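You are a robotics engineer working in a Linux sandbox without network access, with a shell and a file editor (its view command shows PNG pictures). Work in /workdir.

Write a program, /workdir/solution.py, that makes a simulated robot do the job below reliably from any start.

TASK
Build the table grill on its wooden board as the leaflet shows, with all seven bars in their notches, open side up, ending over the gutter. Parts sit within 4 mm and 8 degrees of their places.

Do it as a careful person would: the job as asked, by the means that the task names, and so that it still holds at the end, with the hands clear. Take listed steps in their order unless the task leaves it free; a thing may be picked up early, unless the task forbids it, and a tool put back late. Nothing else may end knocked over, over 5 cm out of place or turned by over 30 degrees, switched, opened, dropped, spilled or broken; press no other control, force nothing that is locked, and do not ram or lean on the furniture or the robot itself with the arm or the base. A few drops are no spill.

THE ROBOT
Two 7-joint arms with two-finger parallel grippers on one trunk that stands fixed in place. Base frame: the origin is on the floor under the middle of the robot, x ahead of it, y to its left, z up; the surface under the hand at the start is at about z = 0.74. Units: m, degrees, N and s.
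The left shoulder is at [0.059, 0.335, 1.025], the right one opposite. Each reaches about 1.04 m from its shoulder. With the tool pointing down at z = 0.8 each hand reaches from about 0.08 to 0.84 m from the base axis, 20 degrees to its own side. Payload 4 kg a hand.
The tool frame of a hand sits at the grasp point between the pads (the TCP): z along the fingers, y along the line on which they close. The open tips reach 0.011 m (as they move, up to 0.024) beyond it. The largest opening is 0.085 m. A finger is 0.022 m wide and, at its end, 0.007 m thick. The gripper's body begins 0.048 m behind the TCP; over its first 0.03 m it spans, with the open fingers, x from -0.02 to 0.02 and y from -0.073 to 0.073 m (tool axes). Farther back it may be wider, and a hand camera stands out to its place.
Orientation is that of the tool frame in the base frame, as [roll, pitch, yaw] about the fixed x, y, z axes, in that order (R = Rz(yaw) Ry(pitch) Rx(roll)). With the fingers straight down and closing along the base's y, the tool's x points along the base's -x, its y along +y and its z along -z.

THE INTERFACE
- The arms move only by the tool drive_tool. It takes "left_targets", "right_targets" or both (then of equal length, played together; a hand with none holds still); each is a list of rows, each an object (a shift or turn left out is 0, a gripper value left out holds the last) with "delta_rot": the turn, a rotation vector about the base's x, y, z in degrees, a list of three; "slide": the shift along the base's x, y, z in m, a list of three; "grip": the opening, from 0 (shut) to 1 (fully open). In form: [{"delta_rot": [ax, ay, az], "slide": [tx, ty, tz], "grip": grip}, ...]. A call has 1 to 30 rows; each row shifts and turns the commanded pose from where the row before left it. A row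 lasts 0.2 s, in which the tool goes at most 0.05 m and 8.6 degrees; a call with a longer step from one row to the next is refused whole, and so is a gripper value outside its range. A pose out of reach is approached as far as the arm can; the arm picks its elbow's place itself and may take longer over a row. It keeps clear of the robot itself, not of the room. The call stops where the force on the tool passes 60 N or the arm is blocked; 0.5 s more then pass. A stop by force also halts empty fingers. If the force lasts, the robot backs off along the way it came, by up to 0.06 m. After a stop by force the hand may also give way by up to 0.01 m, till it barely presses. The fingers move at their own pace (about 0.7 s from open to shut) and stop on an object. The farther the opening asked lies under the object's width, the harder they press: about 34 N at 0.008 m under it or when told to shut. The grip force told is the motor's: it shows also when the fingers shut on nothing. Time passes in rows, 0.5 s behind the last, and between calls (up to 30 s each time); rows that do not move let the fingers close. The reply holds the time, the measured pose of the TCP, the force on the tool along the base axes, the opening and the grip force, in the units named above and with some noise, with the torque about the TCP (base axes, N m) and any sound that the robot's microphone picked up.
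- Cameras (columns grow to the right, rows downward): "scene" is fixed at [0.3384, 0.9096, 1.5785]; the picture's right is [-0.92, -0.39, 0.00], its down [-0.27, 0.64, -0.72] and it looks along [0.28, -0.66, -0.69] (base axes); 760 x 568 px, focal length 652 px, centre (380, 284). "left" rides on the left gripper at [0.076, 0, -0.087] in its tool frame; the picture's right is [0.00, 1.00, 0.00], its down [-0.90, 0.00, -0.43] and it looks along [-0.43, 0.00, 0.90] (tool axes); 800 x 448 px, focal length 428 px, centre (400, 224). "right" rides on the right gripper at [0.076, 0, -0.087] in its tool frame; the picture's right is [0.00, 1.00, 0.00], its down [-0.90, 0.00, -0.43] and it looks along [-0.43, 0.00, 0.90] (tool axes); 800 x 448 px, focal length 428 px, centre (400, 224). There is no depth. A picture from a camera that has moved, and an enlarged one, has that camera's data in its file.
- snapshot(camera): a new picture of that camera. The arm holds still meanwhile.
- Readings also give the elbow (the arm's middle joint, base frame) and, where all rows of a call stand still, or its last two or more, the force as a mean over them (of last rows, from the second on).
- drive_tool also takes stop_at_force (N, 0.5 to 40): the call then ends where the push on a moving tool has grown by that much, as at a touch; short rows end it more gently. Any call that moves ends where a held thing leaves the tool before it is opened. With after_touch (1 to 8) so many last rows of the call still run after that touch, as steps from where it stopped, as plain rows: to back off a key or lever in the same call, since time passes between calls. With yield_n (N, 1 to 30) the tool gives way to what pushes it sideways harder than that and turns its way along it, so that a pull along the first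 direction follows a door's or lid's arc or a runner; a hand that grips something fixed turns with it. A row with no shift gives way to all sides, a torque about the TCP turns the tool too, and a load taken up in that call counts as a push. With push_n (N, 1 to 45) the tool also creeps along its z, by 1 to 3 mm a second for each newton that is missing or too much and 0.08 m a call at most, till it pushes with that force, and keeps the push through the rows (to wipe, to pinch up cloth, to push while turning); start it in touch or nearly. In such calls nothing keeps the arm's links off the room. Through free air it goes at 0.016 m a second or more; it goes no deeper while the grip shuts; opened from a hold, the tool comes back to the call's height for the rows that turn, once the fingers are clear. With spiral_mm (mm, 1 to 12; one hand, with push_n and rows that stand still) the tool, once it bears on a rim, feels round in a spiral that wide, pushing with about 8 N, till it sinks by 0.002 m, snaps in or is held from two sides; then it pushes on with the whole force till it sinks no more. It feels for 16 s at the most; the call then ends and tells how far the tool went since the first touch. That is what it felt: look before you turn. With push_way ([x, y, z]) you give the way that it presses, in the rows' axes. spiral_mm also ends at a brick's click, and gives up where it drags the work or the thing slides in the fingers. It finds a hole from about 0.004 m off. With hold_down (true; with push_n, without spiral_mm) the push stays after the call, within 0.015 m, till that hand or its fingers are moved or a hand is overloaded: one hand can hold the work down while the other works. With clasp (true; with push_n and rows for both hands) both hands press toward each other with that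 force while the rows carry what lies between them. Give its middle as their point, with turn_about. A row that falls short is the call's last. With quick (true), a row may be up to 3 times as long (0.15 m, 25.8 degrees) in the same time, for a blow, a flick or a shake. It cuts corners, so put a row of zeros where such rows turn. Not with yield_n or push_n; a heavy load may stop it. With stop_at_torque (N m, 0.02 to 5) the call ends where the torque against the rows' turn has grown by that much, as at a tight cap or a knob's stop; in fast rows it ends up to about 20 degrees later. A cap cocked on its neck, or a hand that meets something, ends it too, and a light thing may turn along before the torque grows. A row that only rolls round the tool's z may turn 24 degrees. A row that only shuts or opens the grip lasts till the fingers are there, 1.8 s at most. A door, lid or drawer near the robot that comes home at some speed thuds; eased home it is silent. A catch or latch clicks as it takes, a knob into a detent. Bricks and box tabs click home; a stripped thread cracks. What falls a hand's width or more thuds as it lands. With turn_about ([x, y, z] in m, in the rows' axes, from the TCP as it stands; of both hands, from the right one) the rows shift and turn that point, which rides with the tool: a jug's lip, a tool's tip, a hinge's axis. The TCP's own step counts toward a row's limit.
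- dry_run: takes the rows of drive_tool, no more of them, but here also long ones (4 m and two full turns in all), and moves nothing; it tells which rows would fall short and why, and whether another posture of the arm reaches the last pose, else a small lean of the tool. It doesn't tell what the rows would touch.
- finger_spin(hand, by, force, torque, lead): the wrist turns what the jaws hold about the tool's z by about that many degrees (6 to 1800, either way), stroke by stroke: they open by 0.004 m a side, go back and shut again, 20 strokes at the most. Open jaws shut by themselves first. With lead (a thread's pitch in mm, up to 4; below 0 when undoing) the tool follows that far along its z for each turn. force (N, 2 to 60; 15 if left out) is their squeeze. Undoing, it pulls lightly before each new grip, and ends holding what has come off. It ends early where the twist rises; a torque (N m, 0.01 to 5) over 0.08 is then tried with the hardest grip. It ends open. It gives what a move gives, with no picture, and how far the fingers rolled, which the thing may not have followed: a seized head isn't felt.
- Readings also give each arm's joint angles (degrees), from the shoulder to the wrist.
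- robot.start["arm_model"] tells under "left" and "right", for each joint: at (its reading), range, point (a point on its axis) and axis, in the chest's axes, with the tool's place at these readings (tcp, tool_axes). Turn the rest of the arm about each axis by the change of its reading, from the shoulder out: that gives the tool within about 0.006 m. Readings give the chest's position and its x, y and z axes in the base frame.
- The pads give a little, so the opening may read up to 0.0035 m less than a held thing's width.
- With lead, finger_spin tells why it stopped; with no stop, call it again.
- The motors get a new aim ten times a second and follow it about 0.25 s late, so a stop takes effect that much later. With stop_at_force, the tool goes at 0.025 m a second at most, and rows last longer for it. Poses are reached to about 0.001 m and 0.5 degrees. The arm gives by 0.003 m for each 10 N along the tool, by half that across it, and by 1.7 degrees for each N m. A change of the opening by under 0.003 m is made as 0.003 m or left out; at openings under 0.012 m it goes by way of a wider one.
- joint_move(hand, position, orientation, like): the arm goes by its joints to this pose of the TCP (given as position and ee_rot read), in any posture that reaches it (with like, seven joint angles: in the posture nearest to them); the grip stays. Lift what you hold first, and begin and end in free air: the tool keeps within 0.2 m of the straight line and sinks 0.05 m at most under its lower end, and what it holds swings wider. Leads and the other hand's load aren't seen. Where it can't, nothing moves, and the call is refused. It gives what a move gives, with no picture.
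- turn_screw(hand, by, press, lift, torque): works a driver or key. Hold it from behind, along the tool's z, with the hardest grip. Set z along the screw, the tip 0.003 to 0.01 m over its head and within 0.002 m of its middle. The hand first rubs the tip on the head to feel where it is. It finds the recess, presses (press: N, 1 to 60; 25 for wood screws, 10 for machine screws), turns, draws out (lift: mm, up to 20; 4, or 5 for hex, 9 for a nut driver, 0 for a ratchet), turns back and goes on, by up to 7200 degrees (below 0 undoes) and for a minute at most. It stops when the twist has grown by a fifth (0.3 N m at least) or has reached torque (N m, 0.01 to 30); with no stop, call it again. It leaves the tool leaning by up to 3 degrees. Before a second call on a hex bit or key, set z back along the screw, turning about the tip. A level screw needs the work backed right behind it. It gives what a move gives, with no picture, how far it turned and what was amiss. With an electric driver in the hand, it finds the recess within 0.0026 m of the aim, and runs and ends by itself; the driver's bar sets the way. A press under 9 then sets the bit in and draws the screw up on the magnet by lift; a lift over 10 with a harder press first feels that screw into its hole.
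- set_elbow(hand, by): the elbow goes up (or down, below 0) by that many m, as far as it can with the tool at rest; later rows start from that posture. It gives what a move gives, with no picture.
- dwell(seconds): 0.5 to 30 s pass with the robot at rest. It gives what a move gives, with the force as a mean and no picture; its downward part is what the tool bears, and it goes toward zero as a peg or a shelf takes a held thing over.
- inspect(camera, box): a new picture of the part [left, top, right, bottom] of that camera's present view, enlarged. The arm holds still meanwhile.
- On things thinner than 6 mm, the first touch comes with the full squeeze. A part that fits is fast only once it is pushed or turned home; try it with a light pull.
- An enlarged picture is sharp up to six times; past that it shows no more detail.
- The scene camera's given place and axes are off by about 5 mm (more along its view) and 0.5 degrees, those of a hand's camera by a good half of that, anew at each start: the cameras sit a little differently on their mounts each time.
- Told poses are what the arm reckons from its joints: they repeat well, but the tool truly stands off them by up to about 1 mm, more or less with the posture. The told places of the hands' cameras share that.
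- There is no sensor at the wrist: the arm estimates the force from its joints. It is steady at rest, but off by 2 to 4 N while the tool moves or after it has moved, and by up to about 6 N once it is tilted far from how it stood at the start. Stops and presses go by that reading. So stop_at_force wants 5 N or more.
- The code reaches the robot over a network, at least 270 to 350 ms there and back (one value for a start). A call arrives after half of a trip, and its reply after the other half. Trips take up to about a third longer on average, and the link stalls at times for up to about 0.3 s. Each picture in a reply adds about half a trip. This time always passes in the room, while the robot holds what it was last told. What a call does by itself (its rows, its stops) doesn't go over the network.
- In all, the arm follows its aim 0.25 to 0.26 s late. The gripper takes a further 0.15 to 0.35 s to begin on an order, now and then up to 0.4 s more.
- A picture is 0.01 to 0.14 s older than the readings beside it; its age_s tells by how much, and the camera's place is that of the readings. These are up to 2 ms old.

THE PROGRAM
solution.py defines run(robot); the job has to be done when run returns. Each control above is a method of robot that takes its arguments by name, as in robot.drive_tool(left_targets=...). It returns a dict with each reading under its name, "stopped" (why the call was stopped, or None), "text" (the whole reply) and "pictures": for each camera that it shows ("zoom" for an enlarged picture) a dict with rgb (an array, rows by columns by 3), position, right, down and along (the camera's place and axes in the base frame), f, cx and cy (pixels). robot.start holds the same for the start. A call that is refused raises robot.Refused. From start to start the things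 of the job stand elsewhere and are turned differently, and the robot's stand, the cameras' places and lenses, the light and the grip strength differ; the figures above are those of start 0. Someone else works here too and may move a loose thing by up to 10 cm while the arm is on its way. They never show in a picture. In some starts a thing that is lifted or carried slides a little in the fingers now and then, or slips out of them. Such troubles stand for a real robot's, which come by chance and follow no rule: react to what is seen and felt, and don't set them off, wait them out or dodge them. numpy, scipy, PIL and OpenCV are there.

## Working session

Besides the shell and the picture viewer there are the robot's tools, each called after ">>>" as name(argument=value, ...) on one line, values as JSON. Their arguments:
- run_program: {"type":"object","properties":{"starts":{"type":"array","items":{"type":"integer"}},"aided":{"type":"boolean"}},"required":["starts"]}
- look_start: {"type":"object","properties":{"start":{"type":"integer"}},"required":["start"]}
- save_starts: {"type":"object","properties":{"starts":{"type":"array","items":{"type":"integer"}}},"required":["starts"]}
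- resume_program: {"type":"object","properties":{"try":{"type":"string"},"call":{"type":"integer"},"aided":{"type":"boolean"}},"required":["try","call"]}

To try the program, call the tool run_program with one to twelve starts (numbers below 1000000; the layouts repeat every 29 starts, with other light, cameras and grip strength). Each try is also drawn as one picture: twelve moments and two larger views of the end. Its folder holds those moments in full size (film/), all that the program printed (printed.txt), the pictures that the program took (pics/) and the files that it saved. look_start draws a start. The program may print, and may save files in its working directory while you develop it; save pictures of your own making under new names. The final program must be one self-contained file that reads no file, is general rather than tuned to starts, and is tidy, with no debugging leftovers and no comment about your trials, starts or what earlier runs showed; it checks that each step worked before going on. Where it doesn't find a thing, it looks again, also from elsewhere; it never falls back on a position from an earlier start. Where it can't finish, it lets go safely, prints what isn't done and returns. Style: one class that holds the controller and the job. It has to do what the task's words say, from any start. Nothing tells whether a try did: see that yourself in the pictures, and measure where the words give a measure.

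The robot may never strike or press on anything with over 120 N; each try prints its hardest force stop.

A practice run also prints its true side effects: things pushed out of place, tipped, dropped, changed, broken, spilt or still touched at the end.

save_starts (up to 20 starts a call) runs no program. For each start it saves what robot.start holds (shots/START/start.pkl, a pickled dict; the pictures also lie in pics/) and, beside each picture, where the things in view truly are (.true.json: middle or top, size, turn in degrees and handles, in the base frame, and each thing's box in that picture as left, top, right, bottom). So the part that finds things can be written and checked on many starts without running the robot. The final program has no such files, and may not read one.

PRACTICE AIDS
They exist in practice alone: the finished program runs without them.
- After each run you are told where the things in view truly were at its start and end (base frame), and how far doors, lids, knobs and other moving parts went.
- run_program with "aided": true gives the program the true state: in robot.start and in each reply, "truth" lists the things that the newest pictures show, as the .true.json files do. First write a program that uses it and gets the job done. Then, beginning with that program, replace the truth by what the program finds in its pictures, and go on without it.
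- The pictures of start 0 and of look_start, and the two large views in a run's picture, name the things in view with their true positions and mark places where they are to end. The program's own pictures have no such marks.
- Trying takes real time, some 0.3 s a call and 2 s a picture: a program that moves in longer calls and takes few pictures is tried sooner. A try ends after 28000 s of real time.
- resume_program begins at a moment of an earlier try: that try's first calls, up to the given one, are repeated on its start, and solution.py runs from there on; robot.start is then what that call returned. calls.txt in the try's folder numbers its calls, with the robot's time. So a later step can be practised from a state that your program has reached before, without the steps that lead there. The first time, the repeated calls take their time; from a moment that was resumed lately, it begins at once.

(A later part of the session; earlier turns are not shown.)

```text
right [ 0.469 -0.45   1.059] [-0.2 -0.7  0.4] [-0.   0.2  0.2] None [-78.9, 4.0, -57.6, 107.6, -8.0, 47.1, 26.5] 21.3
left [0.6  0.06 1.  ] [-0.3  0.1  0.3] [-0.  -0.1  0. ] None [39.5, 45.2, 33.2, 51.3, -22.9, 88.7, -104.3] 28.0
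left [0.469 0.45  1.059] [-0.8  0.1  0.5] [ 0.09 -0.   -0.16] None [10.5, -0.3, 34.6, 110.1, -13.5, 47.5, 31.4] 32.4
right [0.6  0.06 1.  ] [-0.1  0.7  0.2] [0.1 0.  0.1] None [29.3, 62.4, -51.3, 18.8, 45.7, 104.9, 45.6] 36.6
left [0.469 0.45  1.059] [ 0.  -0.4 -0.5] [ 0.09  0.1  -0.16] None [10.6, -0.2, 34.5, 110.2, -13.5, 47.4, 31.2] 36.6
right [0.6  0.06 1.  ] [0.2 0.  0.8] [ 0.2 -0.1 -0.2] None [30.3, 60.9, -39.0, 19.3, 34.4, 103.4, -132.8] 43.3
right [ 0.469 -0.45   1.059] [-0.4  1.  -0.7] [ 0.  -0.2  0.2] None [-92.6, 30.7, -100.6, 108.1, 38.8, 55.2, -18.7] 48.1

start 3: the program ran to its end; ended at 49 s after 22 calls; force stops 0; side effects: none; picture: runs/006_start3/film.png
truly, at the start (base frame, m): wooden grill board middle [0.619, -0.009, 0.752], turned -90.0 degrees; steel grill leg middle [0.501, 0.013, 0.772], turned -95.0 degrees; steel grill leg middle [0.685, 0.216, 0.772], turned -121.0 degrees; steel grill leg middle [0.494, 0.129, 0.772], turned -86.0 degrees; steel grill leg middle [0.473, -0.115, 0.772], turned 12.0 degrees; black fire pan middle [0.795, 0.414, 0.78], turned 96.0 degrees; brown ember pan middle [0.604, 0.344, 0.752], turned -107.0 degrees; brass grease gutter middle [0.762, -0.031, 0.75], turned -80.0 degrees; notched rail middle [0.685, -0.299, 0.765], turned -96.0 degrees; notched rail middle [0.733, -0.305, 0.765], turned -96.0 degrees; steel channel bar middle [0.56, -0.182, 0.748], turned -89.0 degrees; steel channel bar middle [0.506, -0.232, 0.748], turned -91.0 degrees; steel channel bar middle [0.534, -0.265, 0.748], turned -90.0 degrees; steel channel bar middle [0.515, -0.32, 0.748], turned -102.0 degrees; steel channel bar middle [0.582, -0.558, 0.748], turned -127.0 degrees; steel channel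 bar middle [0.48, -0.396, 0.748], turned 79.0 degrees
truly, at the end (base frame, m): wooden grill board middle [0.619, -0.009, 0.752], turned -90.0 degrees; steel grill leg middle [0.501, 0.013, 0.772], turned -95.0 degrees; steel grill leg middle [0.685, 0.216, 0.772], turned -121.0 degrees; steel grill leg middle [0.494, 0.129, 0.772], turned -86.0 degrees; steel grill leg middle [0.473, -0.115, 0.772], turned 12.0 degrees; black fire pan middle [0.795, 0.414, 0.78], turned 96.0 degrees; brown ember pan middle [0.604, 0.344, 0.752], turned -107.0 degrees; brass grease gutter middle [0.762, -0.031, 0.75], turned -80.0 degrees; notched rail middle [0.685, -0.299, 0.765], turned -96.0 degrees; notched rail middle [0.733, -0.305, 0.765], turned -96.0 degrees; steel channel bar middle [0.56, -0.182, 0.748], turned -89.0 degrees; steel channel bar middle [0.506, -0.232, 0.748], turned -91.0 degrees; steel channel bar middle [0.534, -0.265, 0.748], turned -90.0 degrees; steel channel bar middle [0.515, -0.32, 0.748], turned -102.0 degrees; steel channel bar middle [0.582, -0.558, 0.748], turned -127.0 degrees; steel channel bar middle [0.48, -0.396, 0.748], turned 79.0 degrees
left [0.439 0.42  1.059] [-1.4  0.3  0.7] [-0.  0.  0.] None [-19.0, -4.9, 1.5, 114.4, -11.7, 47.1, 26.7] 6.1
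right [ 0.439 -0.12   1.059] [0.7 1.2 1. ] [ 0.27 -0.    0.03] None [7.9, 5.7, -35.2, 104.8, 25.0, 53.6, -54.4] 6.1
left [0.669 0.42  1.059] [ 1.1 -0.7  0.7] [ 0.   0.  -0.2] None [-10.9, 25.1, -0.1, 77.2, -5.8, 52.9, 13.4] 9.5
right [ 0.669 -0.12   1.059] [ 0.3 -0.3 -0.4] [-0.36  0.1   0.03] None [7.7, 33.3, -29.9, 68.3, 32.6, 62.6, -40.6] 9.5
left [0.669 0.14  1.059] [-1.1  0.2 -0.6] [0.09 0.1  0.34] None [24.1, 28.7, 3.9, 71.5, 8.6, 56.4, -24.6] 13.4
right [ 0.669 -0.42   1.059] [ 0.3 -0.5  0.5] [0.09 0.1  0.04] None [-33.4, 29.8, -38.0, 76.3, 20.1, 54.7, -4.7] 13.4
left [0.439 0.14  1.059] [-0.7  0.6  0.6] [-0.  -0.2 -0.2] None [38.4, 1.8, 0.9, 108.1, 19.6, 51.0, -47.1] 16.8
right [ 0.439 -0.42   1.059] [-0.4  0.3 -0.1] [-0.18 -0.2  -0.09] None [-68.8, -5.5, -43.4, 113.6, -19.0, 48.2, 34.6] 16.8
left [0.6  0.06 1.  ] [ 1.3 -0.7 -0.3] [ 0.2  0.1 -0.1] None [21.0, 45.0, -14.4, 48.8, 10.2, 87.4, 58.4] 21.7
right [ 0.469 -0.45   1.059] [-0.1 -0.1 -0. ] [ 0.27 -0.   -0.07] None [-67.5, 2.7, -44.9, 108.1, -11.0, 47.1, 28.8] 21.7
left [0.6  0.06 1.  ] [ 1.5 -1.1  0. ] [-0.1  0.3  0.3] None [35.0, 44.6, 22.2, 49.6, -15.6, 88.2, -108.6] 28.5
left [0.469 0.45  1.059] [-1.1 -0.5  0.8] [-0.09 -0.5  -0.04] None [-1.4, -0.3, 22.8, 110.4, -14.2, 47.0, 31.8] 33.0
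right [0.6  0.06 1.  ] [-0.4 -0.1 -0.5] [-0.   0.   0.2] None [29.7, 61.9, -46.6, 19.0, 41.4, 104.4, 46.4] 37.2
left [0.469 0.45  1.059] [ 0.7  0.6 -0.5] [ 0.09  0.5  -0.06] None [-1.2, 0.5, 22.7, 109.4, -13.5, 47.9, 31.1] 37.2
right [0.6  0.06 1.  ] [ 0.3 -0.4 -0.2] [-0.  -0.1 -0.2] None [30.9, 60.5, -34.0, 19.3, 30.1, 103.0, -132.0] 44.0
right [ 0.469 -0.45   1.059] [-0.5 -0.6 -0.4] [-0.18 -0.    0.11] None [-96.2, 20.6, -92.6, 107.8, 23.1, 48.9, -3.3] 48.9

start 4: the program ran to its end; ended at 29 s after 23 calls; force stops 0; side effects: none; picture: runs/006_start4/film.png
truly, at the start (base frame, m): wooden grill board middle [0.665, 0.05, 0.752], turned -90.0 degrees; steel grill leg middle [0.58, 0.242, 0.772], turned -111.0 degrees; steel grill leg middle [0.543, 0.201, 0.772], turned 78.0 degrees; steel grill leg middle [0.547, 0.029, 0.772], turned 39.0 degrees; steel grill leg middle [0.461, -0.139, 0.772], turned -23.0 degrees; black fire pan middle [0.712, 0.35, 0.78], turned 90.0 degrees; brown ember pan middle [0.54, 0.483, 0.752], turned -98.0 degrees; brass grease gutter middle [0.826, 0.016, 0.75], turned -91.0 degrees; notched rail middle [0.711, -0.238, 0.765], turned -87.0 degrees; notched rail middle [0.759, -0.236, 0.765], turned -87.0 degrees; steel channel bar middle [0.574, -0.121, 0.748], turned -97.0 degrees; steel channel bar middle [0.582, -0.174, 0.748], turned -86.0 degrees; steel channel bar middle [0.878, -0.342, 0.748], turned 42.0 degrees; steel channel bar middle [0.568, -0.273, 0.748], turned -81.0 degrees; steel channel bar middle [0.58, -0.221, 0.748], turned 96.0 degrees; steel channel bar middle [0.547, -0.364, 0.748], turned -90.0 degrees
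truly, at the end (base frame, m): wooden grill board middle [0.665, 0.05, 0.752], turned -90.0 degrees; steel grill leg middle [0.58, 0.242, 0.772], turned -111.0 degrees; steel grill leg middle [0.543, 0.201, 0.772], turned 78.0 degrees; steel grill leg middle [0.547, 0.029, 0.772], turned 39.0 degrees; steel grill leg middle [0.461, -0.139, 0.772], turned -23.0 degrees; black fire pan middle [0.712, 0.35, 0.78], turned 90.0 degrees; brown ember pan middle [0.54, 0.483, 0.752], turned -98.0 degrees; brass grease gutter middle [0.826, 0.016, 0.75], turned -91.0 degrees; notched rail middle [0.711, -0.238, 0.765], turned -87.0 degrees; notched rail middle [0.759, -0.236, 0.765], turned -87.0 degrees; steel channel bar middle [0.574, -0.121, 0.748], turned -97.0 degrees; steel channel bar middle [0.582, -0.174, 0.748], turned -86.0 degrees; steel channel bar middle [0.878, -0.342, 0.748], turned 42.0 degrees; steel channel bar middle [0.568, -0.273, 0.748], turned -81.0 degrees; steel channel bar middle [0.58, -0.221, 0.748], turned 96.0 degrees; steel channel bar middle [0.547, -0.364, 0.748], turned -90.0 degrees
left [0.439 0.42  1.059] [  60.2 -195.2  -23. ] [  35.81    9.97 -119.41] None [-5.7, 17.1, -27.2, 90.9, 11.3, 66.7, 100.5] 2.5
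right [ 0.439 -0.12   1.059] [  75.6 -158.6  -36.1] [-36.62   9.41 123.21] None [48.2, 69.1, 125.8, 93.7, -70.3, 117.4, -175.4] 2.5
left [0.669 0.42  1.059] [-159.9 -184.8  -22. ] [  34.53   10.41 -112.99] None [-5.9, 17.3, -25.6, 90.2, 11.0, 66.2, 96.0] 4.6
right [ 0.669 -0.12   1.059] [-154.4 -159.3  -36.1] [-36.4    9.3  123.25] None [48.1, 68.9, 125.5, 93.6, -70.2, 117.4, -175.4] 4.6
left [0.669 0.14  1.059] [-151.1   89.3  -21.7] [  33.4    10.54 -106.19] None [-4.1, 17.9, -24.2, 89.3, 11.3, 65.5, 88.7] 6.6
right [ 0.669 -0.42   1.059] [-155.3  139.7  -36.2] [-36.69   9.19 122.76] None [48.2, 68.9, 125.7, 94.2, -70.2, 117.2, -175.4] 6.6
left [0.439 0.14  1.059] [ 74.5  84.7 -20.2] [ 32.43  10.26 -99.7 ] None [-2.7, 16.5, -23.2, 90.9, 10.9, 64.0, 81.7] 8.8
right [ 0.439 -0.42   1.059] [ 73.6 138.  -36.2] [-36.59   9.33 122.28] None [48.1, 68.9, 125.8, 94.4, -70.0, 117.2, -175.5] 8.8
left [0.6  0.06 1.  ] [-69.4 131.8  30.8] [  0.97  -8.35 -11.61] None [2.5, 21.8, -22.6, 84.6, 12.6, 67.7, 74.5] 10.8
right [ 0.469 -0.45   1.059] [ 42.8 166.  -36.6] [-36.89   9.17 121.58] None [48.2, 68.9, 126.0, 95.2, -70.1, 116.8, -175.4] 10.8
left [0.6  0.06 1.  ] [0.6 0.2 0. ] [ 0.2  0.1 -0.1] None [33.8, 44.1, 18.6, 50.1, -12.7, 87.6, -109.6] 17.9
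left [0.469 0.45  1.059] [ 0.1 -0.5  0.3] [0.27 0.1  0.13] None [-4.9, 0.2, 18.6, 109.7, -13.2, 47.4, 30.5] 22.6
right [0.6  0.06 1.  ] [ -88.9 -343.4   21.6] [-2.52 -8.22 36.83] None [48.4, 68.9, 126.0, 95.3, -70.0, 116.7, -175.3] 23.7
left [0.469 0.45  1.059] [ 0.  -0.6 -0.1] [-0.27 -0.    0.07] None [-5.2, 0.3, 18.8, 109.7, -14.0, 47.5, 31.3] 23.7
right [0.6  0.06 1.  ] [ -90.6 -343.5   21.2] [  10.64   -3.32 -143.27] None [48.2, 69.3, 126.6, 95.6, -70.2, 117.3, -175.4] 26.9
right [ 0.469 -0.45   1.059] [ 39.7 164.1 -37.8] [-37.16   9.02 120.47] None [48.3, 69.3, 126.8, 96.4, -70.2, 117.0, -175.2] 28.4

start 5: the program ran to its end; ended at 50 s after 22 calls; force stops 0; side effects: none; picture: runs/006_start5/film.png
truly, at the start (base frame, m): wooden grill board middle [0.625, 0.047, 0.752], turned -85.0 degrees; steel grill leg middle [0.423, 0.064, 0.772], turned -11.0 degrees; steel grill leg middle [0.503, 0.107, 0.749], turned -143.0 degrees; steel grill leg middle [0.649, -0.139, 0.772], turned -27.0 degrees; steel grill leg middle [0.645, 0.249, 0.772], turned 82.0 degrees; black fire pan middle [0.715, 0.446, 0.78], turned 122.0 degrees; brown ember pan middle [0.465, 0.345, 0.752], turned -91.0 degrees; brass grease gutter middle [0.798, 0.065, 0.75], turned -73.0 degrees; notched rail middle [0.74, -0.29, 0.765], turned -85.0 degrees; notched rail middle [0.788, -0.286, 0.765], turned -85.0 degrees; steel channel bar middle [0.521, -0.141, 0.748], turned -94.0 degrees; steel channel bar middle [0.623, -0.497, 0.748], turned -117.0 degrees; steel channel bar middle [0.555, -0.188, 0.748], turned -89.0 degrees; steel channel bar middle [0.606, -0.245, 0.748], turned 90.0 degrees; steel channel bar middle [0.596, -0.306, 0.748], turned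 -86.0 degrees; steel channel bar middle [0.52, -0.348, 0.748], turned -92.0 degrees
truly, at the end (base frame, m): wooden grill board middle [0.625, 0.047, 0.752], turned -85.0 degrees; steel grill leg middle [0.423, 0.064, 0.772], turned -11.0 degrees; steel grill leg middle [0.503, 0.107, 0.749], turned -143.0 degrees; steel grill leg middle [0.649, -0.139, 0.772], turned -27.0 degrees; steel grill leg middle [0.645, 0.249, 0.772], turned 82.0 degrees; black fire pan middle [0.715, 0.446, 0.78], turned 122.0 degrees; brown ember pan middle [0.465, 0.345, 0.752], turned -91.0 degrees; brass grease gutter middle [0.798, 0.065, 0.75], turned -73.0 degrees; notched rail middle [0.74, -0.29, 0.765], turned -85.0 degrees; notched rail middle [0.788, -0.286, 0.765], turned -85.0 degrees; steel channel bar middle [0.521, -0.141, 0.748], turned -94.0 degrees; steel channel bar middle [0.623, -0.497, 0.748], turned -117.0 degrees; steel channel bar middle [0.555, -0.188, 0.748], turned -89.0 degrees; steel channel bar middle [0.606, -0.245, 0.748], turned 90.0 degrees; steel channel bar middle [0.596, -0.306, 0.748], turned -86.0 degrees; steel channel bar middle [0.52, -0.348, 0.748], turned -92.0 degrees
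left [0.439 0.42  1.059] [-1.4 -0.6 -0.3] [-0.09 -0.1   0.06] None [-16.5, -5.0, 3.6, 114.7, -11.4, 46.8, 26.1] 6.2
right [ 0.439 -0.12   1.059] [-0.6  1.8 -0.3] [ 0.18  0.1  -0.21] None [10.9, 5.5, -32.1, 105.0, 24.7, 53.5, -54.6] 6.2
left [0.669 0.42  1.059] [ 0.2 -0.4  0.3] [ 0.36  0.1  -0.03] None [-9.3, 25.0, 2.2, 77.4, -6.7, 52.9, 14.0] 9.7
right [ 0.669 -0.12   1.059] [ 0.6 -0.8  0.1] [-0.27  0.1  -0.03] None [8.9, 32.8, -27.5, 68.3, 30.8, 62.0, -39.5] 9.7
left [0.669 0.14  1.059] [0.6 0.3 0.4] [-0.27 -0.   -0.03] None [24.6, 28.7, 5.5, 71.4, 6.9, 56.1, -23.0] 13.5
right [ 0.669 -0.42   1.059] [-0.6 -0.4 -0. ] [-0.09 -0.1   0.16] None [-31.8, 28.9, -34.9, 76.8, 17.9, 53.9, -3.2] 13.5
left [0.439 0.14  1.059] [ 0.   0.5 -0.3] [ 0.27 -0.1   0.03] None [40.3, 2.1, 2.8, 107.9, 19.7, 51.2, -47.3] 17.0
right [ 0.439 -0.42   1.059] [0.1 0.9 0.6] [-0.18 -0.2   0.11] None [-60.6, -5.0, -36.6, 113.5, -17.3, 48.0, 32.8] 17.0
left [0.6  0.06 1.  ] [-0.5 -0.9 -1. ] [0.5 0.3 0. ] None [21.7, 44.8, -12.7, 49.1, 9.2, 87.4, 58.6] 21.9
right [ 0.469 -0.45   1.059] [-0.3 -0.4 -0.6] [0.45 0.1  0.01] None [-60.0, 2.4, -36.8, 108.1, -12.0, 47.4, 29.8] 21.9
left [0.6  0.06 1.  ] [ 0.  -0.5 -0.2] [ 0.4  0.2 -0.2] None [36.6, 44.8, 25.6, 50.1, -17.4, 88.4, -107.2] 28.9
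left [0.469 0.45  1.059] [-0.9  0.4 -0.5] [-0.18 -0.    0.11] None [1.5, 0.0, 25.8, 110.0, -13.9, 47.5, 31.5] 33.5
right [0.6  0.06 1.  ] [0.7 0.2 0.1] [ 0.  -0.3  0.1] None [29.8, 61.5, -44.4, 19.4, 39.6, 103.8, 46.5] 37.8
left [0.469 0.45  1.059] [ 0.  -0.4  0.7] [-0.18  0.1   0.11] None [1.7, 0.1, 25.6, 109.7, -13.7, 47.7, 31.0] 37.8
right [0.6  0.06 1.  ] [-0.3  0.4 -0.3] [-0.2  0.2 -0.2] None [31.6, 60.9, -31.8, 17.8, 28.3, 103.9, -131.3] 44.6
right [ 0.469 -0.45   1.059] [-0.7 -1.2  0.3] [0.54 0.3  0.06] None [-95.9, 12.8, -83.1, 107.2, 7.7, 47.1, 11.6] 49.6

start 6: the program ran to its end; ended at 49 s after 22 calls; force stops 0; side effects: none; picture: runs/006_start6/film.png
truly, at the start (base frame, m): wooden grill board middle [0.709, 0.053, 0.752], turned -89.0 degrees; steel grill leg middle [0.512, 0.419, 0.772], turned 74.0 degrees; steel grill leg middle [0.627, 0.224, 0.772], turned 125.0 degrees; steel grill leg middle [0.707, -0.118, 0.772], turned -173.0 degrees; steel grill leg middle [0.59, 0.136, 0.772], turned 173.0 degrees; black fire pan middle [0.765, 0.457, 0.78], turned 22.0 degrees; brown ember pan middle [0.547, 0.3, 0.752], turned -95.0 degrees; brass grease gutter middle [0.851, 0.009, 0.75], turned 87.0 degrees; notched rail middle [0.757, -0.269, 0.765], turned -94.0 degrees; notched rail middle [0.805, -0.273, 0.765], turned -94.0 degrees; steel channel bar middle [0.576, -0.112, 0.748], turned -89.0 degrees; steel channel bar middle [0.576, -0.187, 0.748], turned -87.0 degrees; steel channel bar middle [0.7, -0.258, 0.748], turned -5.0 degrees; steel channel bar middle [0.466, -0.204, 0.748], turned 180.0 degrees; steel channel bar middle [0.556, -0.324, 0.748], turned -95.0 degrees; steel channel bar middle [0.608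, -0.471, 0.748], turned 119.0 degrees
truly, at the end (base frame, m): wooden grill board middle [0.709, 0.053, 0.752], turned -89.0 degrees; steel grill leg middle [0.512, 0.419, 0.772], turned 74.0 degrees; steel grill leg middle [0.627, 0.224, 0.772], turned 125.0 degrees; steel grill leg middle [0.707, -0.118, 0.772], turned -173.0 degrees; steel grill leg middle [0.59, 0.136, 0.772], turned 173.0 degrees; black fire pan middle [0.765, 0.457, 0.78], turned 22.0 degrees; brown ember pan middle [0.547, 0.3, 0.752], turned -95.0 degrees; brass grease gutter middle [0.851, 0.009, 0.75], turned 87.0 degrees; notched rail middle [0.757, -0.269, 0.765], turned -94.0 degrees; notched rail middle [0.805, -0.273, 0.765], turned -94.0 degrees; steel channel bar middle [0.576, -0.112, 0.748], turned -89.0 degrees; steel channel bar middle [0.576, -0.187, 0.748], turned -87.0 degrees; steel channel bar middle [0.7, -0.258, 0.748], turned -5.0 degrees; steel channel bar middle [0.466, -0.204, 0.748], turned 180.0 degrees; steel channel bar middle [0.556, -0.324, 0.748], turned -95.0 degrees; steel channel bar middle [0.608, -0.471, 0.748], turned 119.0 degrees
left [0.439 0.42  1.059] [-0.7 -0.2  0.7] [-0.09 -0.2   0.06] None [-14.7, -5.0, 5.3, 114.6, -11.1, 46.7, 25.9] 6.1
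right [ 0.439 -0.12   1.059] [ 0.6  1.3 -1. ] [-0.18 -0.1  -0.09] None [0.1, 7.1, -45.0, 104.7, 28.2, 54.6, -57.5] 6.1
left [0.669 0.42  1.059] [-0.1 -0.6  0.1] [-0.09  0.1  -0.14] None [-8.5, 24.9, 3.7, 77.5, -8.2, 53.1, 15.1] 9.5
right [ 0.669 -0.12   1.059] [ 0.2 -0.3  0.7] [ 0.09 -0.   -0.16] None [2.7, 35.4, -40.3, 68.2, 39.8, 65.0, -44.9] 9.5
left [0.669 0.14  1.059] [-0.7 -0.3  0.5] [0.27 0.1  0.03] None [26.0, 28.8, 7.3, 71.2, 6.4, 56.6, -22.8] 13.3
right [ 0.669 -0.42   1.059] [-0.4 -0.6 -0.6] [0.09 0.1  0.34] None [-38.8, 32.7, -48.9, 76.3, 28.6, 56.5, -10.2] 13.3
left [0.439 0.14  1.059] [ 0.   0.4 -0.7] [-0.09  0.1  -0.04] None [41.9, 1.9, 4.8, 108.1, 19.0, 50.9, -46.7] 17.0
right [ 0.439 -0.42   1.059] [0.2 0.4 0.3] [ 0.18 -0.1  -0.21] None [-90.2, -8.1, -60.3, 113.0, -24.8, 50.6, 40.9] 17.0
left [0.6  0.06 1.  ] [-0.4  0.8 -0.7] [-0.1  0.1 -0. ] None [22.0, 44.1, -11.1, 50.0, 7.6, 86.5, 59.6] 22.0
right [ 0.469 -0.45   1.059] [-0.2  0.5  0.5] [-0.45  0.1   0.19] None [-86.1, 5.0, -66.2, 107.8, -5.4, 46.5, 24.2] 22.0
left [0.6  0.06 1.  ] [ 0.3  0.3 -0.2] [-0.  -0.1 -0.1] None [37.1, 44.5, 26.8, 51.0, -18.4, 87.8, -106.4] 28.7
left [0.469 0.45  1.059] [-0.5 -0.1  0.1] [ 0.36 -0.1   0.47] None [3.5, -0.3, 26.8, 110.3, -12.6, 46.9, 29.8] 33.1
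right [0.6  0.06 1.  ] [ 0.3  0.  -0.4] [ 0.   0.2 -0.1] None [29.4, 62.8, -52.2, 18.1, 46.7, 105.5, 45.7] 37.2
left [0.469 0.45  1.059] [0.4 0.2 0.2] [-0.27 -0.   -0.03] None [3.0, 0.1, 27.4, 109.8, -14.2, 47.7, 31.8] 37.2
right [0.6  0.06 1.  ] [0.6 0.  0.1] [ 0.1 -0.   0. ] None [30.2, 61.3, -40.8, 18.8, 36.1, 103.9, -132.7] 43.9
right [ 0.469 -0.45   1.059] [-0.3 -0.1  0.3] [ 0.09 -0.4  -0.16] None [-90.6, 35.2, -104.0, 108.0, 44.8, 59.2, -24.6] 48.5

start 7: the program ran to its end; ended at 50 s after 22 calls; force stops 0; side effects: none; picture: runs/006_start7/film.png
truly, at the start (base frame, m): wooden grill board middle [0.596, 0.154, 0.752], turned -89.0 degrees; steel grill leg middle [0.52, 0.341, 0.772], turned -72.0 degrees; steel grill leg middle [0.412, 0.183, 0.772], turned -103.0 degrees; steel grill leg middle [0.624, -0.094, 0.772], turned -104.0 degrees; steel grill leg middle [0.576, -0.093, 0.772], turned 158.0 degrees; black fire pan middle [0.676, 0.498, 0.78], turned 9.0 degrees; brown ember pan middle [0.48, 0.46, 0.752], turned -90.0 degrees; brass grease gutter middle [0.793, 0.205, 0.75], turned -90.0 degrees; notched rail middle [0.687, -0.159, 0.765], turned -90.0 degrees; notched rail middle [0.735, -0.158, 0.765], turned -90.0 degrees; steel channel bar middle [0.552, -0.036, 0.748], turned -92.0 degrees; steel channel bar middle [0.688, -0.393, 0.748], turned 39.0 degrees; steel channel bar middle [0.827, -0.143, 0.748], turned -158.0 degrees; steel channel bar middle [0.572, -0.148, 0.748], turned 76.0 degrees; steel channel bar middle [0.534, -0.205, 0.748], turned -91.0 degrees; steel channel bar middle [0.564, -0.26, 0.748], turned -98.0 degrees
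truly, at the end (base frame, m): wooden grill board middle [0.596, 0.154, 0.752], turned -89.0 degrees; steel grill leg middle [0.52, 0.341, 0.772], turned -72.0 degrees; steel grill leg middle [0.412, 0.183, 0.772], turned -103.0 degrees; steel grill leg middle [0.624, -0.094, 0.772], turned -104.0 degrees; steel grill leg middle [0.576, -0.093, 0.772], turned 158.0 degrees; black fire pan middle [0.676, 0.498, 0.78], turned 9.0 degrees; brown ember pan middle [0.48, 0.46, 0.752], turned -90.0 degrees; brass grease gutter middle [0.793, 0.205, 0.75], turned -90.0 degrees; notched rail middle [0.687, -0.159, 0.765], turned -90.0 degrees; notched rail middle [0.735, -0.158, 0.765], turned -90.0 degrees; steel channel bar middle [0.552, -0.036, 0.748], turned -92.0 degrees; steel channel bar middle [0.688, -0.393, 0.748], turned 39.0 degrees; steel channel bar middle [0.827, -0.143, 0.748], turned -158.0 degrees; steel channel bar middle [0.572, -0.148, 0.748], turned 76.0 degrees; steel channel bar middle [0.534, -0.205, 0.748], turned -91.0 degrees; steel channel bar middle [0.564, -0.26, 0.748], turned -98.0 degrees
left [0.439 0.42  1.059] [-0.4  0.9 -0.2] [0.09 0.1  0.14] None [-23.2, -4.6, -2.5, 114.2, -12.0, 47.0, 26.9] 6.1
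right [ 0.439 -0.12   1.059] [-0.8 -0.6  0.5] [-0.09  0.1   0.16] None [26.7, 4.2, -14.6, 105.6, 22.0, 52.8, -51.5] 6.1
left [0.669 0.42  1.059] [ 0.3  0.1 -0.4] [-0.09 -0.2  -0.04] None [-13.5, 25.0, -4.1, 77.7, -3.5, 52.1, 11.8] 9.4
right [ 0.669 -0.12   1.059] [-0.1  0.7 -0.2] [ 0.  -0.  -0.3] None [18.1, 30.6, -10.2, 69.0, 18.9, 58.8, -32.8] 9.4
left [0.669 0.14  1.059] [0.  0.8 0.7] [-0.09 -0.1   0.06] None [21.7, 28.7, 0.3, 71.4, 10.7, 56.4, -25.6] 13.8
right [ 0.669 -0.42   1.059] [-0.5 -0.2 -0.5] [ 0.  -0.1  0.2] None [-21.0, 26.0, -16.1, 77.3, 4.3, 52.4, 6.5] 13.8
left [0.439 0.14  1.059] [ 0.9 -0.6  0.1] [ 0.   0.2 -0.1] None [34.8, 2.4, -2.6, 107.4, 19.5, 51.4, -47.0] 17.7
right [ 0.439 -0.42   1.059] [ 0.2 -0.3  0.3] [ 0.  -0.1  0.2] None [-36.7, -4.4, -14.7, 113.9, -14.2, 47.4, 29.5] 17.7
left [0.6  0.06 1.  ] [ 0.7  0.  -0.5] [ 0.1 -0.1 -0. ] None [19.7, 44.9, -17.7, 49.5, 12.5, 87.0, 57.0] 22.5
right [ 0.469 -0.45   1.059] [ 0.2 -0.4  0.7] [-0.  -0.1 -0.3] None [-37.1, 1.1, -13.6, 108.8, -13.1, 47.3, 30.2] 22.5
left [0.6  0.06 1.  ] [ 1.1  0.1 -0.3] [ 0.2  0.1 -0.1] None [34.2, 44.2, 19.5, 50.2, -13.3, 87.5, -109.2] 29.2
left [0.469 0.45  1.059] [-1.5 -0.3 -0.1] [-0.18  0.2  -0.19] None [-4.1, 0.2, 20.1, 109.8, -13.9, 47.8, 31.6] 33.7
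right [0.6  0.06 1.  ] [ 0.5  0.  -0.9] [-0.3  0.2  0.1] None [31.6, 61.3, -32.9, 17.3, 29.5, 104.2, 48.9] 37.9
left [0.469 0.45  1.059] [ 0.6 -0.2  0.6] [ 0.09 -0.1   0.24] None [-3.9, 0.1, 19.8, 109.8, -13.4, 47.3, 30.6] 37.9
right [0.6  0.06 1.  ] [ 0.5  0.3 -0.6] [-0.1  0.  -0.3] None [33.2, 59.5, -17.1, 18.9, 15.0, 102.4, -129.1] 44.6
right [ 0.469 -0.45   1.059] [ 0.  -0.1 -1. ] [-0.18  0.2   0.01] None [-93.6, 9.4, -78.0, 107.6, 2.7, 46.3, 16.3] 49.6

start 8: the program ran to its end; ended at 31 s after 23 calls; force stops 0; side effects: none; picture: runs/006_start8/film.png
truly, at the start (base frame, m): wooden grill board middle [0.675, -0.028, 0.752], turned -91.0 degrees; steel grill leg middle [0.522, 0.106, 0.772], turned -153.0 degrees; steel grill leg middle [0.615, 0.155, 0.772], turned 97.0 degrees; steel grill leg middle [0.713, -0.297, 0.772], turned -90.0 degrees; steel grill leg middle [0.473, -0.309, 0.772], turned -156.0 degrees; black fire pan middle [0.773, 0.322, 0.78], turned 171.0 degrees; brown ember pan middle [0.549, 0.281, 0.752], turned -91.0 degrees; brass grease gutter middle [0.83, 0.038, 0.75], turned -108.0 degrees; notched rail middle [0.787, -0.321, 0.765], turned -73.0 degrees; notched rail middle [0.832, -0.307, 0.765], turned -73.0 degrees; steel channel bar middle [0.592, -0.216, 0.748], turned -87.0 degrees; steel channel bar middle [0.6, -0.274, 0.748], turned -91.0 degrees; steel channel bar middle [0.584, -0.315, 0.748], turned -90.0 degrees; steel channel bar middle [0.55, -0.356, 0.748], turned -85.0 degrees; steel channel bar middle [0.614, -0.403, 0.748], turned -91.0 degrees; steel channel bar middle [0.556, -0.449, 0.748], turned -99.0 degrees
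truly, at the end (base frame, m): wooden grill board middle [0.675, -0.028, 0.752], turned -91.0 degrees; steel grill leg middle [0.522, 0.106, 0.772], turned -153.0 degrees; steel grill leg middle [0.615, 0.155, 0.772], turned 97.0 degrees; steel grill leg middle [0.713, -0.297, 0.772], turned -90.0 degrees; steel grill leg middle [0.473, -0.309, 0.772], turned -156.0 degrees; black fire pan middle [0.773, 0.322, 0.78], turned 171.0 degrees; brown ember pan middle [0.549, 0.281, 0.752], turned -91.0 degrees; brass grease gutter middle [0.83, 0.038, 0.75], turned -108.0 degrees; notched rail middle [0.787, -0.321, 0.765], turned -73.0 degrees; notched rail middle [0.832, -0.307, 0.765], turned -73.0 degrees; steel channel bar middle [0.592, -0.216, 0.748], turned -87.0 degrees; steel channel bar middle [0.6, -0.274, 0.748], turned -91.0 degrees; steel channel bar middle [0.584, -0.315, 0.748], turned -90.0 degrees; steel channel bar middle [0.55, -0.356, 0.748], turned -85.0 degrees; steel channel bar middle [0.614, -0.403, 0.748], turned -91.0 degrees; steel channel bar middle [0.556, -0.449, 0.748], turned -99.0 degrees
left [0.439 0.42  1.059] [  63.  -213.9  -35. ] [  34.89   10.25 -112.8 ] None [5.2, 16.8, -16.1, 92.3, 8.7, 63.5, 94.1] 2.8
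right [ 0.439 -0.12   1.059] [  57.  -190.7  -40.3] [-35.45  10.18 115.16] None [45.9, 69.4, 127.8, 99.0, -68.5, 117.2, -175.4] 2.8
left [0.669 0.42  1.059] [-157.  -201.6  -32.6] [  33.15   10.26 -105.79] None [4.3, 16.9, -14.5, 91.7, 7.7, 62.9, 89.8] 5.0
right [ 0.669 -0.12   1.059] [-174.1 -191.3  -40.4] [-35.45   9.89 114.81] None [45.9, 69.3, 127.8, 99.4, -68.5, 117.1, -175.4] 5.0
left [0.669 0.14  1.059] [-146.8   73.3  -31.2] [ 32.07  10.58 -98.98] None [6.1, 17.7, -13.1, 90.3, 8.1, 62.7, 82.3] 7.3
right [ 0.669 -0.42   1.059] [-174.1  108.8  -40.4] [-35.45   9.89 114.81] None [45.9, 69.3, 127.8, 99.4, -68.5, 117.1, -175.4] 7.3
left [0.439 0.14  1.059] [ 77.   68.4 -28.9] [ 30.71  10.13 -92.09] None [7.6, 16.1, -12.1, 92.2, 7.9, 61.2, 74.8] 9.4
right [ 0.439 -0.42   1.059] [ 54.2 106.5 -40.4] [-35.58   9.59 113.93] None [45.8, 69.1, 128.0, 100.1, -68.4, 116.9, -175.4] 9.4
left [0.6  0.06 1.  ] [-67.2 119.8  24.9] [ 0.45 -9.44 -5.46] None [11.0, 21.1, -12.2, 85.7, 8.7, 65.1, 70.4] 12.5
right [ 0.469 -0.45   1.059] [ 23.9 135.1 -41.4] [-35.48   9.73 113.45] None [45.7, 69.2, 128.0, 100.3, -68.4, 116.8, -175.6] 12.5
left [0.6  0.06 1.  ] [0.2 0.4 0.1] [-0.3 -0.1  0. ] None [36.4, 44.2, 25.4, 51.2, -17.7, 87.4, -106.9] 19.7
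left [0.469 0.45  1.059] [ 0.7 -0.9 -0.9] [-0.18 -0.2  -0.09] None [3.5, 0.0, 27.5, 110.2, -14.2, 47.1, 31.7] 25.1
right [0.6  0.06 1.  ] [-108.1 -373.8   16.8] [-2.19 -9.5  28.46] None [45.6, 69.6, 128.6, 100.8, -68.8, 117.3, -175.3] 26.2
left [0.469 0.45  1.059] [0.1 0.1 0.5] [ 0.27 -0.   -0.17] None [3.6, -0.1, 27.4, 110.0, -13.3, 47.3, 31.0] 26.2
right [0.6  0.06 1.  ] [-109.2 -373.9   16.2] [  13.08   -2.87 -150.88] None [45.7, 69.6, 128.6, 101.1, -68.7, 117.2, -175.0] 29.5
right [ 0.469 -0.45   1.059] [ 21.6 134.2 -42.6] [-35.61   9.44 112.56] None [45.6, 69.6, 128.7, 101.2, -68.6, 117.2, -175.5] 31.2

start 9: the program ran to its end; ended at 49 s after 22 calls; force stops 0; side effects: none; picture: runs/006_start9/film.png
truly, at the start (base frame, m): wooden grill board middle [0.589, 0.137, 0.752], turned -86.0 degrees; steel grill leg middle [0.368, 0.43, 0.772], turned -80.0 degrees; steel grill leg middle [0.373, 0.005, 0.772], turned -130.0 degrees; steel grill leg middle [0.413, 0.008, 0.772], turned 86.0 degrees; steel grill leg middle [0.46, -0.021, 0.772], turned 138.0 degrees; black fire pan middle [0.647, 0.503, 0.78], turned 82.0 degrees; brown ember pan middle [0.457, 0.42, 0.752], turned -93.0 degrees; brass grease gutter middle [0.758, 0.106, 0.75], turned -83.0 degrees; notched rail middle [0.63, -0.175, 0.765], turned -101.0 degrees; notched rail middle [0.678, -0.184, 0.765], turned -101.0 degrees; steel channel bar middle [0.859, -0.093, 0.748], turned -160.0 degrees; steel channel bar middle [0.457, -0.079, 0.748], turned -91.0 degrees; steel channel bar middle [0.459, -0.123, 0.748], turned -93.0 degrees; steel channel bar middle [0.475, -0.167, 0.748], turned -90.0 degrees; steel channel bar middle [0.488, -0.214, 0.748],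 turned -84.0 degrees; steel channel bar middle [0.562, -0.388, 0.748], turned -108.0 degrees
truly, at the end (base frame, m): wooden grill board middle [0.589, 0.137, 0.752], turned -86.0 degrees; steel grill leg middle [0.368, 0.43, 0.772], turned -80.0 degrees; steel grill leg middle [0.373, 0.005, 0.772], turned -130.0 degrees; steel grill leg middle [0.413, 0.008, 0.772], turned 86.0 degrees; steel grill leg middle [0.46, -0.021, 0.772], turned 138.0 degrees; black fire pan middle [0.647, 0.503, 0.78], turned 82.0 degrees; brown ember pan middle [0.457, 0.42, 0.752], turned -93.0 degrees; brass grease gutter middle [0.758, 0.106, 0.75], turned -83.0 degrees; notched rail middle [0.63, -0.175, 0.765], turned -101.0 degrees; notched rail middle [0.678, -0.184, 0.765], turned -101.0 degrees; steel channel bar middle [0.859, -0.093, 0.748], turned -160.0 degrees; steel channel bar middle [0.457, -0.079, 0.748], turned -91.0 degrees; steel channel bar middle [0.459, -0.123, 0.748], turned -93.0 degrees; steel channel bar middle [0.475, -0.167, 0.748], turned -90.0 degrees; steel channel bar middle [0.488, -0.214, 0.748], turned -84.0 degrees; steel channel bar middle [0.562, -0.388, 0.748], turned -108.0 degrees
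left [0.439 0.42  1.059] [-0.4 -1.2 -0.4] [ 0.18 -0.2   0.19] None [-25.9, -4.8, -5.4, 114.6, -12.3, 46.6, 26.9] 6.1
right [ 0.439 -0.12   1.059] [-1.4  0.4 -0.8] [ 0.09 -0.1   0.04] None [11.8, 5.1, -31.0, 105.5, 24.6, 53.0, -54.3] 6.1
left [0.669 0.42  1.059] [ 0.4 -0.5 -0.3] [0.18 0.1  0.09] None [-14.8, 25.3, -6.6, 77.2, -1.4, 52.6, 10.1] 9.8
right [ 0.669 -0.12   1.059] [ 1.2 -0.6 -0.4] [-0.   0.2  0.1] None [9.1, 32.8, -26.8, 68.3, 30.0, 61.7, -39.0] 9.8
left [0.669 0.14  1.059] [-0.5  0.6 -0.1] [-0.27  0.1  -0.23] None [20.0, 28.8, -2.4, 71.4, 12.0, 56.6, -26.2] 13.7
right [ 0.669 -0.42   1.059] [-1.2  0.6  0.6] [-0.18  0.1  -0.19] None [-31.4, 28.8, -34.6, 76.7, 17.9, 54.1, -3.6] 13.7
left [0.439 0.14  1.059] [-0.6  0.1  0.1] [ 0.  -0.1  0.2] None [32.4, 2.2, -5.5, 107.7, 20.1, 51.4, -48.1] 17.2
right [ 0.439 -0.42   1.059] [0.6 0.8 0.5] [-0.09 -0.3  -0.14] None [-60.4, -4.9, -36.4, 113.6, -17.3, 47.8, 32.5] 17.2
left [0.6  0.06 1.  ] [ 0.7  1.1 -1. ] [ 0.1 -0.  -0.3] None [18.7, 45.2, -20.0, 49.4, 14.2, 87.3, 56.6] 22.1
right [ 0.469 -0.45   1.059] [ 0.2 -0.6 -0.2] [-0.  -0.1 -0.1] None [-59.6, 2.1, -36.6, 108.3, -11.8, 47.0, 29.5] 22.1
left [0.6  0.06 1.  ] [0.4 0.  0.5] [0.1 0.  0.3] None [33.5, 43.9, 17.7, 50.4, -12.1, 87.2, -110.2] 28.9
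left [0.469 0.45  1.059] [0.1 1.5 0.8] [ 0.18 -0.   -0.21] None [-6.4, 0.3, 17.7, 109.5, -13.7, 47.6, 31.6] 33.5
right [0.6  0.06 1.  ] [-0.2  0.2 -0.4] [-0.2  0.4  0.2] None [30.5, 62.4, -45.2, 17.1, 40.5, 105.4, 47.2] 37.7
left [0.469 0.45  1.059] [ 0.1 -0.2 -0.4] [ 0.18 -0.   -0.21] None [-6.2, 0.3, 17.5, 109.7, -13.5, 47.3, 31.1] 37.7
right [0.6  0.06 1.  ] [0.3 0.5 0.8] [-0.1  0.2 -0. ] None [31.9, 60.9, -29.6, 17.3, 26.4, 104.0, -130.7] 44.5
right [ 0.469 -0.45   1.059] [-0.1 -1.1 -1.8] [ 0.09  0.2  -0.06] None [-95.9, 19.6, -90.9, 107.7, 20.9, 48.4, -1.3] 49.3

start 10: the program ran to its end; ended at 48 s after 22 calls; force stops 0; side effects: none; picture: runs/006_start10/film.png
truly, at the start (base frame, m): wooden grill board middle [0.615, 0.15, 0.752], turned -90.0 degrees; steel grill leg middle [0.521, 0.388, 0.772], turned -119.0 degrees; steel grill leg middle [0.807, 0.281, 0.772], turned 131.0 degrees; steel grill leg middle [0.416, -0.132, 0.772], turned -179.0 degrees; steel grill leg middle [0.432, 0.289, 0.772], turned -150.0 degrees; black fire pan middle [0.769, 0.516, 0.78], turned 89.0 degrees; brown ember pan middle [0.508, 0.521, 0.752], turned 79.0 degrees; brass grease gutter middle [0.778, 0.131, 0.75], turned 102.0 degrees; notched rail middle [0.714, -0.135, 0.765], turned -93.0 degrees; notched rail middle [0.762, -0.138, 0.765], turned -93.0 degrees; steel channel bar middle [0.527, -0.025, 0.748], turned -89.0 degrees; steel channel bar middle [0.515, -0.077, 0.748], turned -85.0 degrees; steel channel bar middle [0.563, -0.123, 0.748], turned -90.0 degrees; steel channel bar middle [0.551, -0.165, 0.748], turned -87.0 degrees; steel channel bar middle [0.534, -0.205, 0.748], turned -91.0 degrees; steel channel bar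 middle [0.516, -0.254, 0.748], turned -93.0 degrees
truly, at the end (base frame, m): wooden grill board middle [0.615, 0.15, 0.752], turned -90.0 degrees; steel grill leg middle [0.521, 0.388, 0.772], turned -119.0 degrees; steel grill leg middle [0.807, 0.281, 0.772], turned 131.0 degrees; steel grill leg middle [0.416, -0.132, 0.772], turned -179.0 degrees; steel grill leg middle [0.432, 0.289, 0.772], turned -150.0 degrees; black fire pan middle [0.769, 0.516, 0.78], turned 89.0 degrees; brown ember pan middle [0.508, 0.521, 0.752], turned 79.0 degrees; brass grease gutter middle [0.778, 0.131, 0.75], turned 102.0 degrees; notched rail middle [0.714, -0.135, 0.765], turned -93.0 degrees; notched rail middle [0.762, -0.138, 0.765], turned -93.0 degrees; steel channel bar middle [0.527, -0.025, 0.748], turned -89.0 degrees; steel channel bar middle [0.515, -0.077, 0.748], turned -85.0 degrees; steel channel bar middle [0.563, -0.123, 0.748], turned -90.0 degrees; steel channel bar middle [0.551, -0.165, 0.748], turned -87.0 degrees; steel channel bar middle [0.534, -0.205, 0.748], turned -91.0 degrees; steel channel bar middle [0.516, -0.254, 0.748], turned -93.0 degrees
left [0.439 0.42  1.059] [-0.4  1.2 -1.3] [-0.  -0.2  0. ] None [-69.4, -5.2, -43.7, 113.6, -19.2, 48.2, 35.2] 6.2
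right [ 0.439 -0.12   1.059] [1.7 0.1 0.1] [0.09 0.   0.24] None [10.8, 5.4, -31.8, 105.1, 24.5, 53.2, -53.6] 6.2
left [0.669 0.42  1.059] [-0.1 -0.3 -0.1] [-0.09  0.3  -0.14] None [-34.4, 30.3, -40.0, 76.2, 21.6, 55.2, -5.8] 9.4
right [ 0.669 -0.12   1.059] [-0.7 -0.4 -0.4] [ 0.09  0.1  -0.16] None [8.6, 32.7, -27.8, 68.7, 30.7, 61.7, -39.9] 9.4
left [0.669 0.14  1.059] [ 0.  -0.5  0.1] [ 0.09 -0.3  -0.06] None [3.5, 32.5, -33.1, 70.6, 33.7, 61.3, -40.2] 13.1
right [ 0.669 -0.42   1.059] [0.1 0.  1.3] [-0.27 -0.2  -0.13] None [-31.6, 28.8, -34.8, 76.7, 18.1, 53.9, -3.6] 13.1
left [0.439 0.14  1.059] [-0.1  0.9 -0.1] [ 0.27 -0.   -0.07] None [2.7, 3.8, -36.7, 106.8, 23.1, 52.2, -50.2] 16.2
right [ 0.439 -0.42   1.059] [-0.2  0.5 -0.1] [0.09 0.   0.14] None [-60.6, -4.8, -36.4, 113.5, -17.5, 48.2, 33.1] 16.2
left [0.6  0.06 1.  ] [-0.8 -1.4  0. ] [-0.   0.1  0.3] None [9.5, 51.1, -50.2, 48.8, 36.7, 92.4, 44.8] 20.9
right [ 0.469 -0.45   1.059] [-0.2 -0.3  0.2] [0.09 0.1  0.14] None [-59.8, 2.2, -36.8, 108.1, -11.7, 47.3, 29.7] 20.9
left [0.6  0.06 1.  ] [-0.4  2.   0.4] [-0.4 -0.2  0. ] None [20.0, 44.0, -15.4, 50.7, 10.4, 85.9, -121.9] 27.6
left [0.469 0.45  1.059] [-0.4 -0.5 -0.1] [ 0.09 -0.2   0.04] None [-92.7, 7.1, -74.7, 108.0, -1.8, 45.9, 20.5] 32.0
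right [0.6  0.06 1.  ] [-0.2 -0.9  0. ] [ 0.2 -0.2 -0.2] None [29.1, 61.2, -45.7, 20.6, 40.2, 103.3, 45.6] 36.3
left [0.469 0.45  1.059] [-0.2  0.5  0.4] [ 0.09 -0.1   0.14] None [-92.7, 7.1, -74.6, 107.8, -1.8, 46.0, 20.6] 36.3
right [0.6  0.06 1.  ] [ 0.6 -0.4  0.7] [ 0.4 -0.1 -0.2] None [31.3, 59.7, -28.3, 20.0, 24.6, 102.1, -131.1] 43.0
right [ 0.469 -0.45   1.059] [-0.6  0.   0.6] [-0.18 -0.3   0.11] None [-97.7, 14.9, -87.8, 108.0, 12.8, 46.5, 6.7] 47.8

start 11: the program ran to its end; ended at 28 s after 23 calls; force stops 0; side effects: none; picture: runs/006_start11/film.png
truly, at the start (base frame, m): wooden grill board middle [0.636, -0.01, 0.752], turned -90.0 degrees; steel grill leg middle [0.514, 0.119, 0.772], turned 165.0 degrees; steel grill leg middle [0.705, 0.241, 0.772], turned -166.0 degrees; steel grill leg middle [0.424, -0.16, 0.772], turned 97.0 degrees; steel grill leg middle [0.518, -0.363, 0.772], turned 26.0 degrees; black fire pan middle [0.731, 0.405, 0.78], turned -165.0 degrees; brown ember pan middle [0.498, 0.246, 0.752], turned -82.0 degrees; brass grease gutter middle [0.755, 0.0, 0.75], turned -90.0 degrees; notched rail middle [0.683, -0.319, 0.765], turned -83.0 degrees; notched rail middle [0.73, -0.313, 0.765], turned -83.0 degrees; steel channel bar middle [0.551, -0.18, 0.748], turned -86.0 degrees; steel channel bar middle [0.526, -0.22, 0.748], turned -91.0 degrees; steel channel bar middle [0.534, -0.265, 0.748], turned -90.0 degrees; steel channel bar middle [0.542, -0.322, 0.748], turned -94.0 degrees; steel channel bar middle [0.414, -0.335, 0.748], turned 0.0 degrees; steel channel bar middle [0.521, -0.406, 0.748], turned -86.0 degrees
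truly, at the end (base frame, m): wooden grill board middle [0.636, -0.01, 0.752], turned -90.0 degrees; steel grill leg middle [0.514, 0.119, 0.772], turned 165.0 degrees; steel grill leg middle [0.424, -0.16, 0.772], turned 97.0 degrees; steel grill leg middle [0.518, -0.363, 0.772], turned 26.0 degrees; black fire pan middle [0.731, 0.405, 0.78], turned -165.0 degrees; brown ember pan middle [0.498, 0.246, 0.752], turned -82.0 degrees; brass grease gutter middle [0.755, 0.0, 0.75], turned -90.0 degrees; notched rail middle [0.683, -0.319, 0.765], turned -83.0 degrees; notched rail middle [0.73, -0.313, 0.765], turned -83.0 degrees; steel channel bar middle [0.551, -0.18, 0.748], turned -86.0 degrees; steel channel bar middle [0.526, -0.22, 0.748], turned -91.0 degrees; steel channel bar middle [0.534, -0.265, 0.748], turned -90.0 degrees; steel channel bar middle [0.542, -0.322, 0.748], turned -94.0 degrees; steel channel bar middle [0.414, -0.335, 0.748], turned 0.0 degrees; steel channel bar middle [0.521, -0.406, 0.748], turned -86.0 degrees; steel channel bar middle [0.6, -0.537, 0.748], turned 23.0 degrees
left [0.439 0.42  1.059] [   8.4 -216.2   21.1] [  34.83   10.57 -112.64] None [12.3, 7.7, -9.4, 92.7, 4.9, 71.7, 94.9] 2.6
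right [ 0.439 -0.12   1.059] [  42.2 -192.2   -4.7] [-35.39  10.3  115.49] None [47.3, 64.4, 129.1, 96.3, -63.8, 117.5, -175.6] 2.6
left [0.669 0.42  1.059] [-208.7 -203.9   20.3] [  33.3    10.46 -105.89] None [11.1, 8.2, -7.9, 92.4, 4.4, 70.4, 90.8] 4.6
right [ 0.669 -0.12   1.059] [-188.3 -193.1   -5.2] [-35.36   9.61 115.42] None [47.2, 64.1, 128.8, 96.7, -64.0, 117.3, -175.3] 4.6
left [0.669 0.14  1.059] [-195.8   71.1   18.5] [ 32.47  10.22 -98.75] None [12.2, 9.1, -7.3, 91.8, 5.1, 68.9, 83.0] 6.7
right [ 0.669 -0.42   1.059] [-188.2  106.    -6.1] [-35.26   9.75 114.94] None [47.1, 64.3, 128.8, 96.9, -64.0, 117.3, -175.5] 6.7
left [0.439 0.14  1.059] [31.9 66.1 17.7] [ 31.02   9.92 -92.1 ] None [13.4, 8.4, -7.0, 93.0, 5.4, 67.5, 75.2] 8.7
right [ 0.439 -0.42   1.059] [ 40.4 104.2  -6.1] [-35.16   9.88 114.46] None [47.0, 64.2, 129.0, 97.1, -63.8, 117.2, -175.6] 8.7
left [0.6  0.06 1.  ] [-108.4  121.6   62.7] [ 0.43 -9.54 -5.66] None [15.3, 14.1, -7.5, 88.0, 5.8, 69.2, 71.6] 10.8
right [ 0.469 -0.45   1.059] [  9.3 131.6  -7.2] [-35.8    9.66 113.68] None [47.1, 64.3, 129.3, 98.1, -63.9, 116.7, -175.4] 10.8
left [0.6  0.06 1.  ] [0.2 0.2 1.8] [ 0.1 -0.  -0.2] None [37.6, 44.7, 28.5, 50.5, -19.6, 88.5, -105.8] 17.8
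left [0.469 0.45  1.059] [-0.7 -0.2 -0. ] [ 0.09  0.2  -0.06] None [4.4, 0.0, 28.3, 109.8, -13.4, 47.7, 31.1] 22.3
right [0.6  0.06 1.  ] [-121.9 -376.2   50.4] [-2.3  -9.34 28.86] None [47.0, 64.9, 129.8, 98.3, -64.3, 117.4, -175.3] 23.3
left [0.469 0.45  1.059] [0.3 0.5 0.2] [0.09 0.3  0.04] None [4.3, 0.2, 28.3, 109.7, -13.5, 47.8, 31.1] 23.3
right [0.6  0.06 1.  ] [-121.9 -376.3   50.7] [  12.58   -3.1  -150.62] None [47.0, 64.8, 129.8, 98.2, -64.3, 117.4, -175.3] 26.3
right [ 0.469 -0.45   1.059] [  7.6 131.8  -8.6] [-35.78   9.15 112.8 ] None [46.9, 64.7, 130.0, 99.0, -64.3, 117.2, -175.4] 27.9
```

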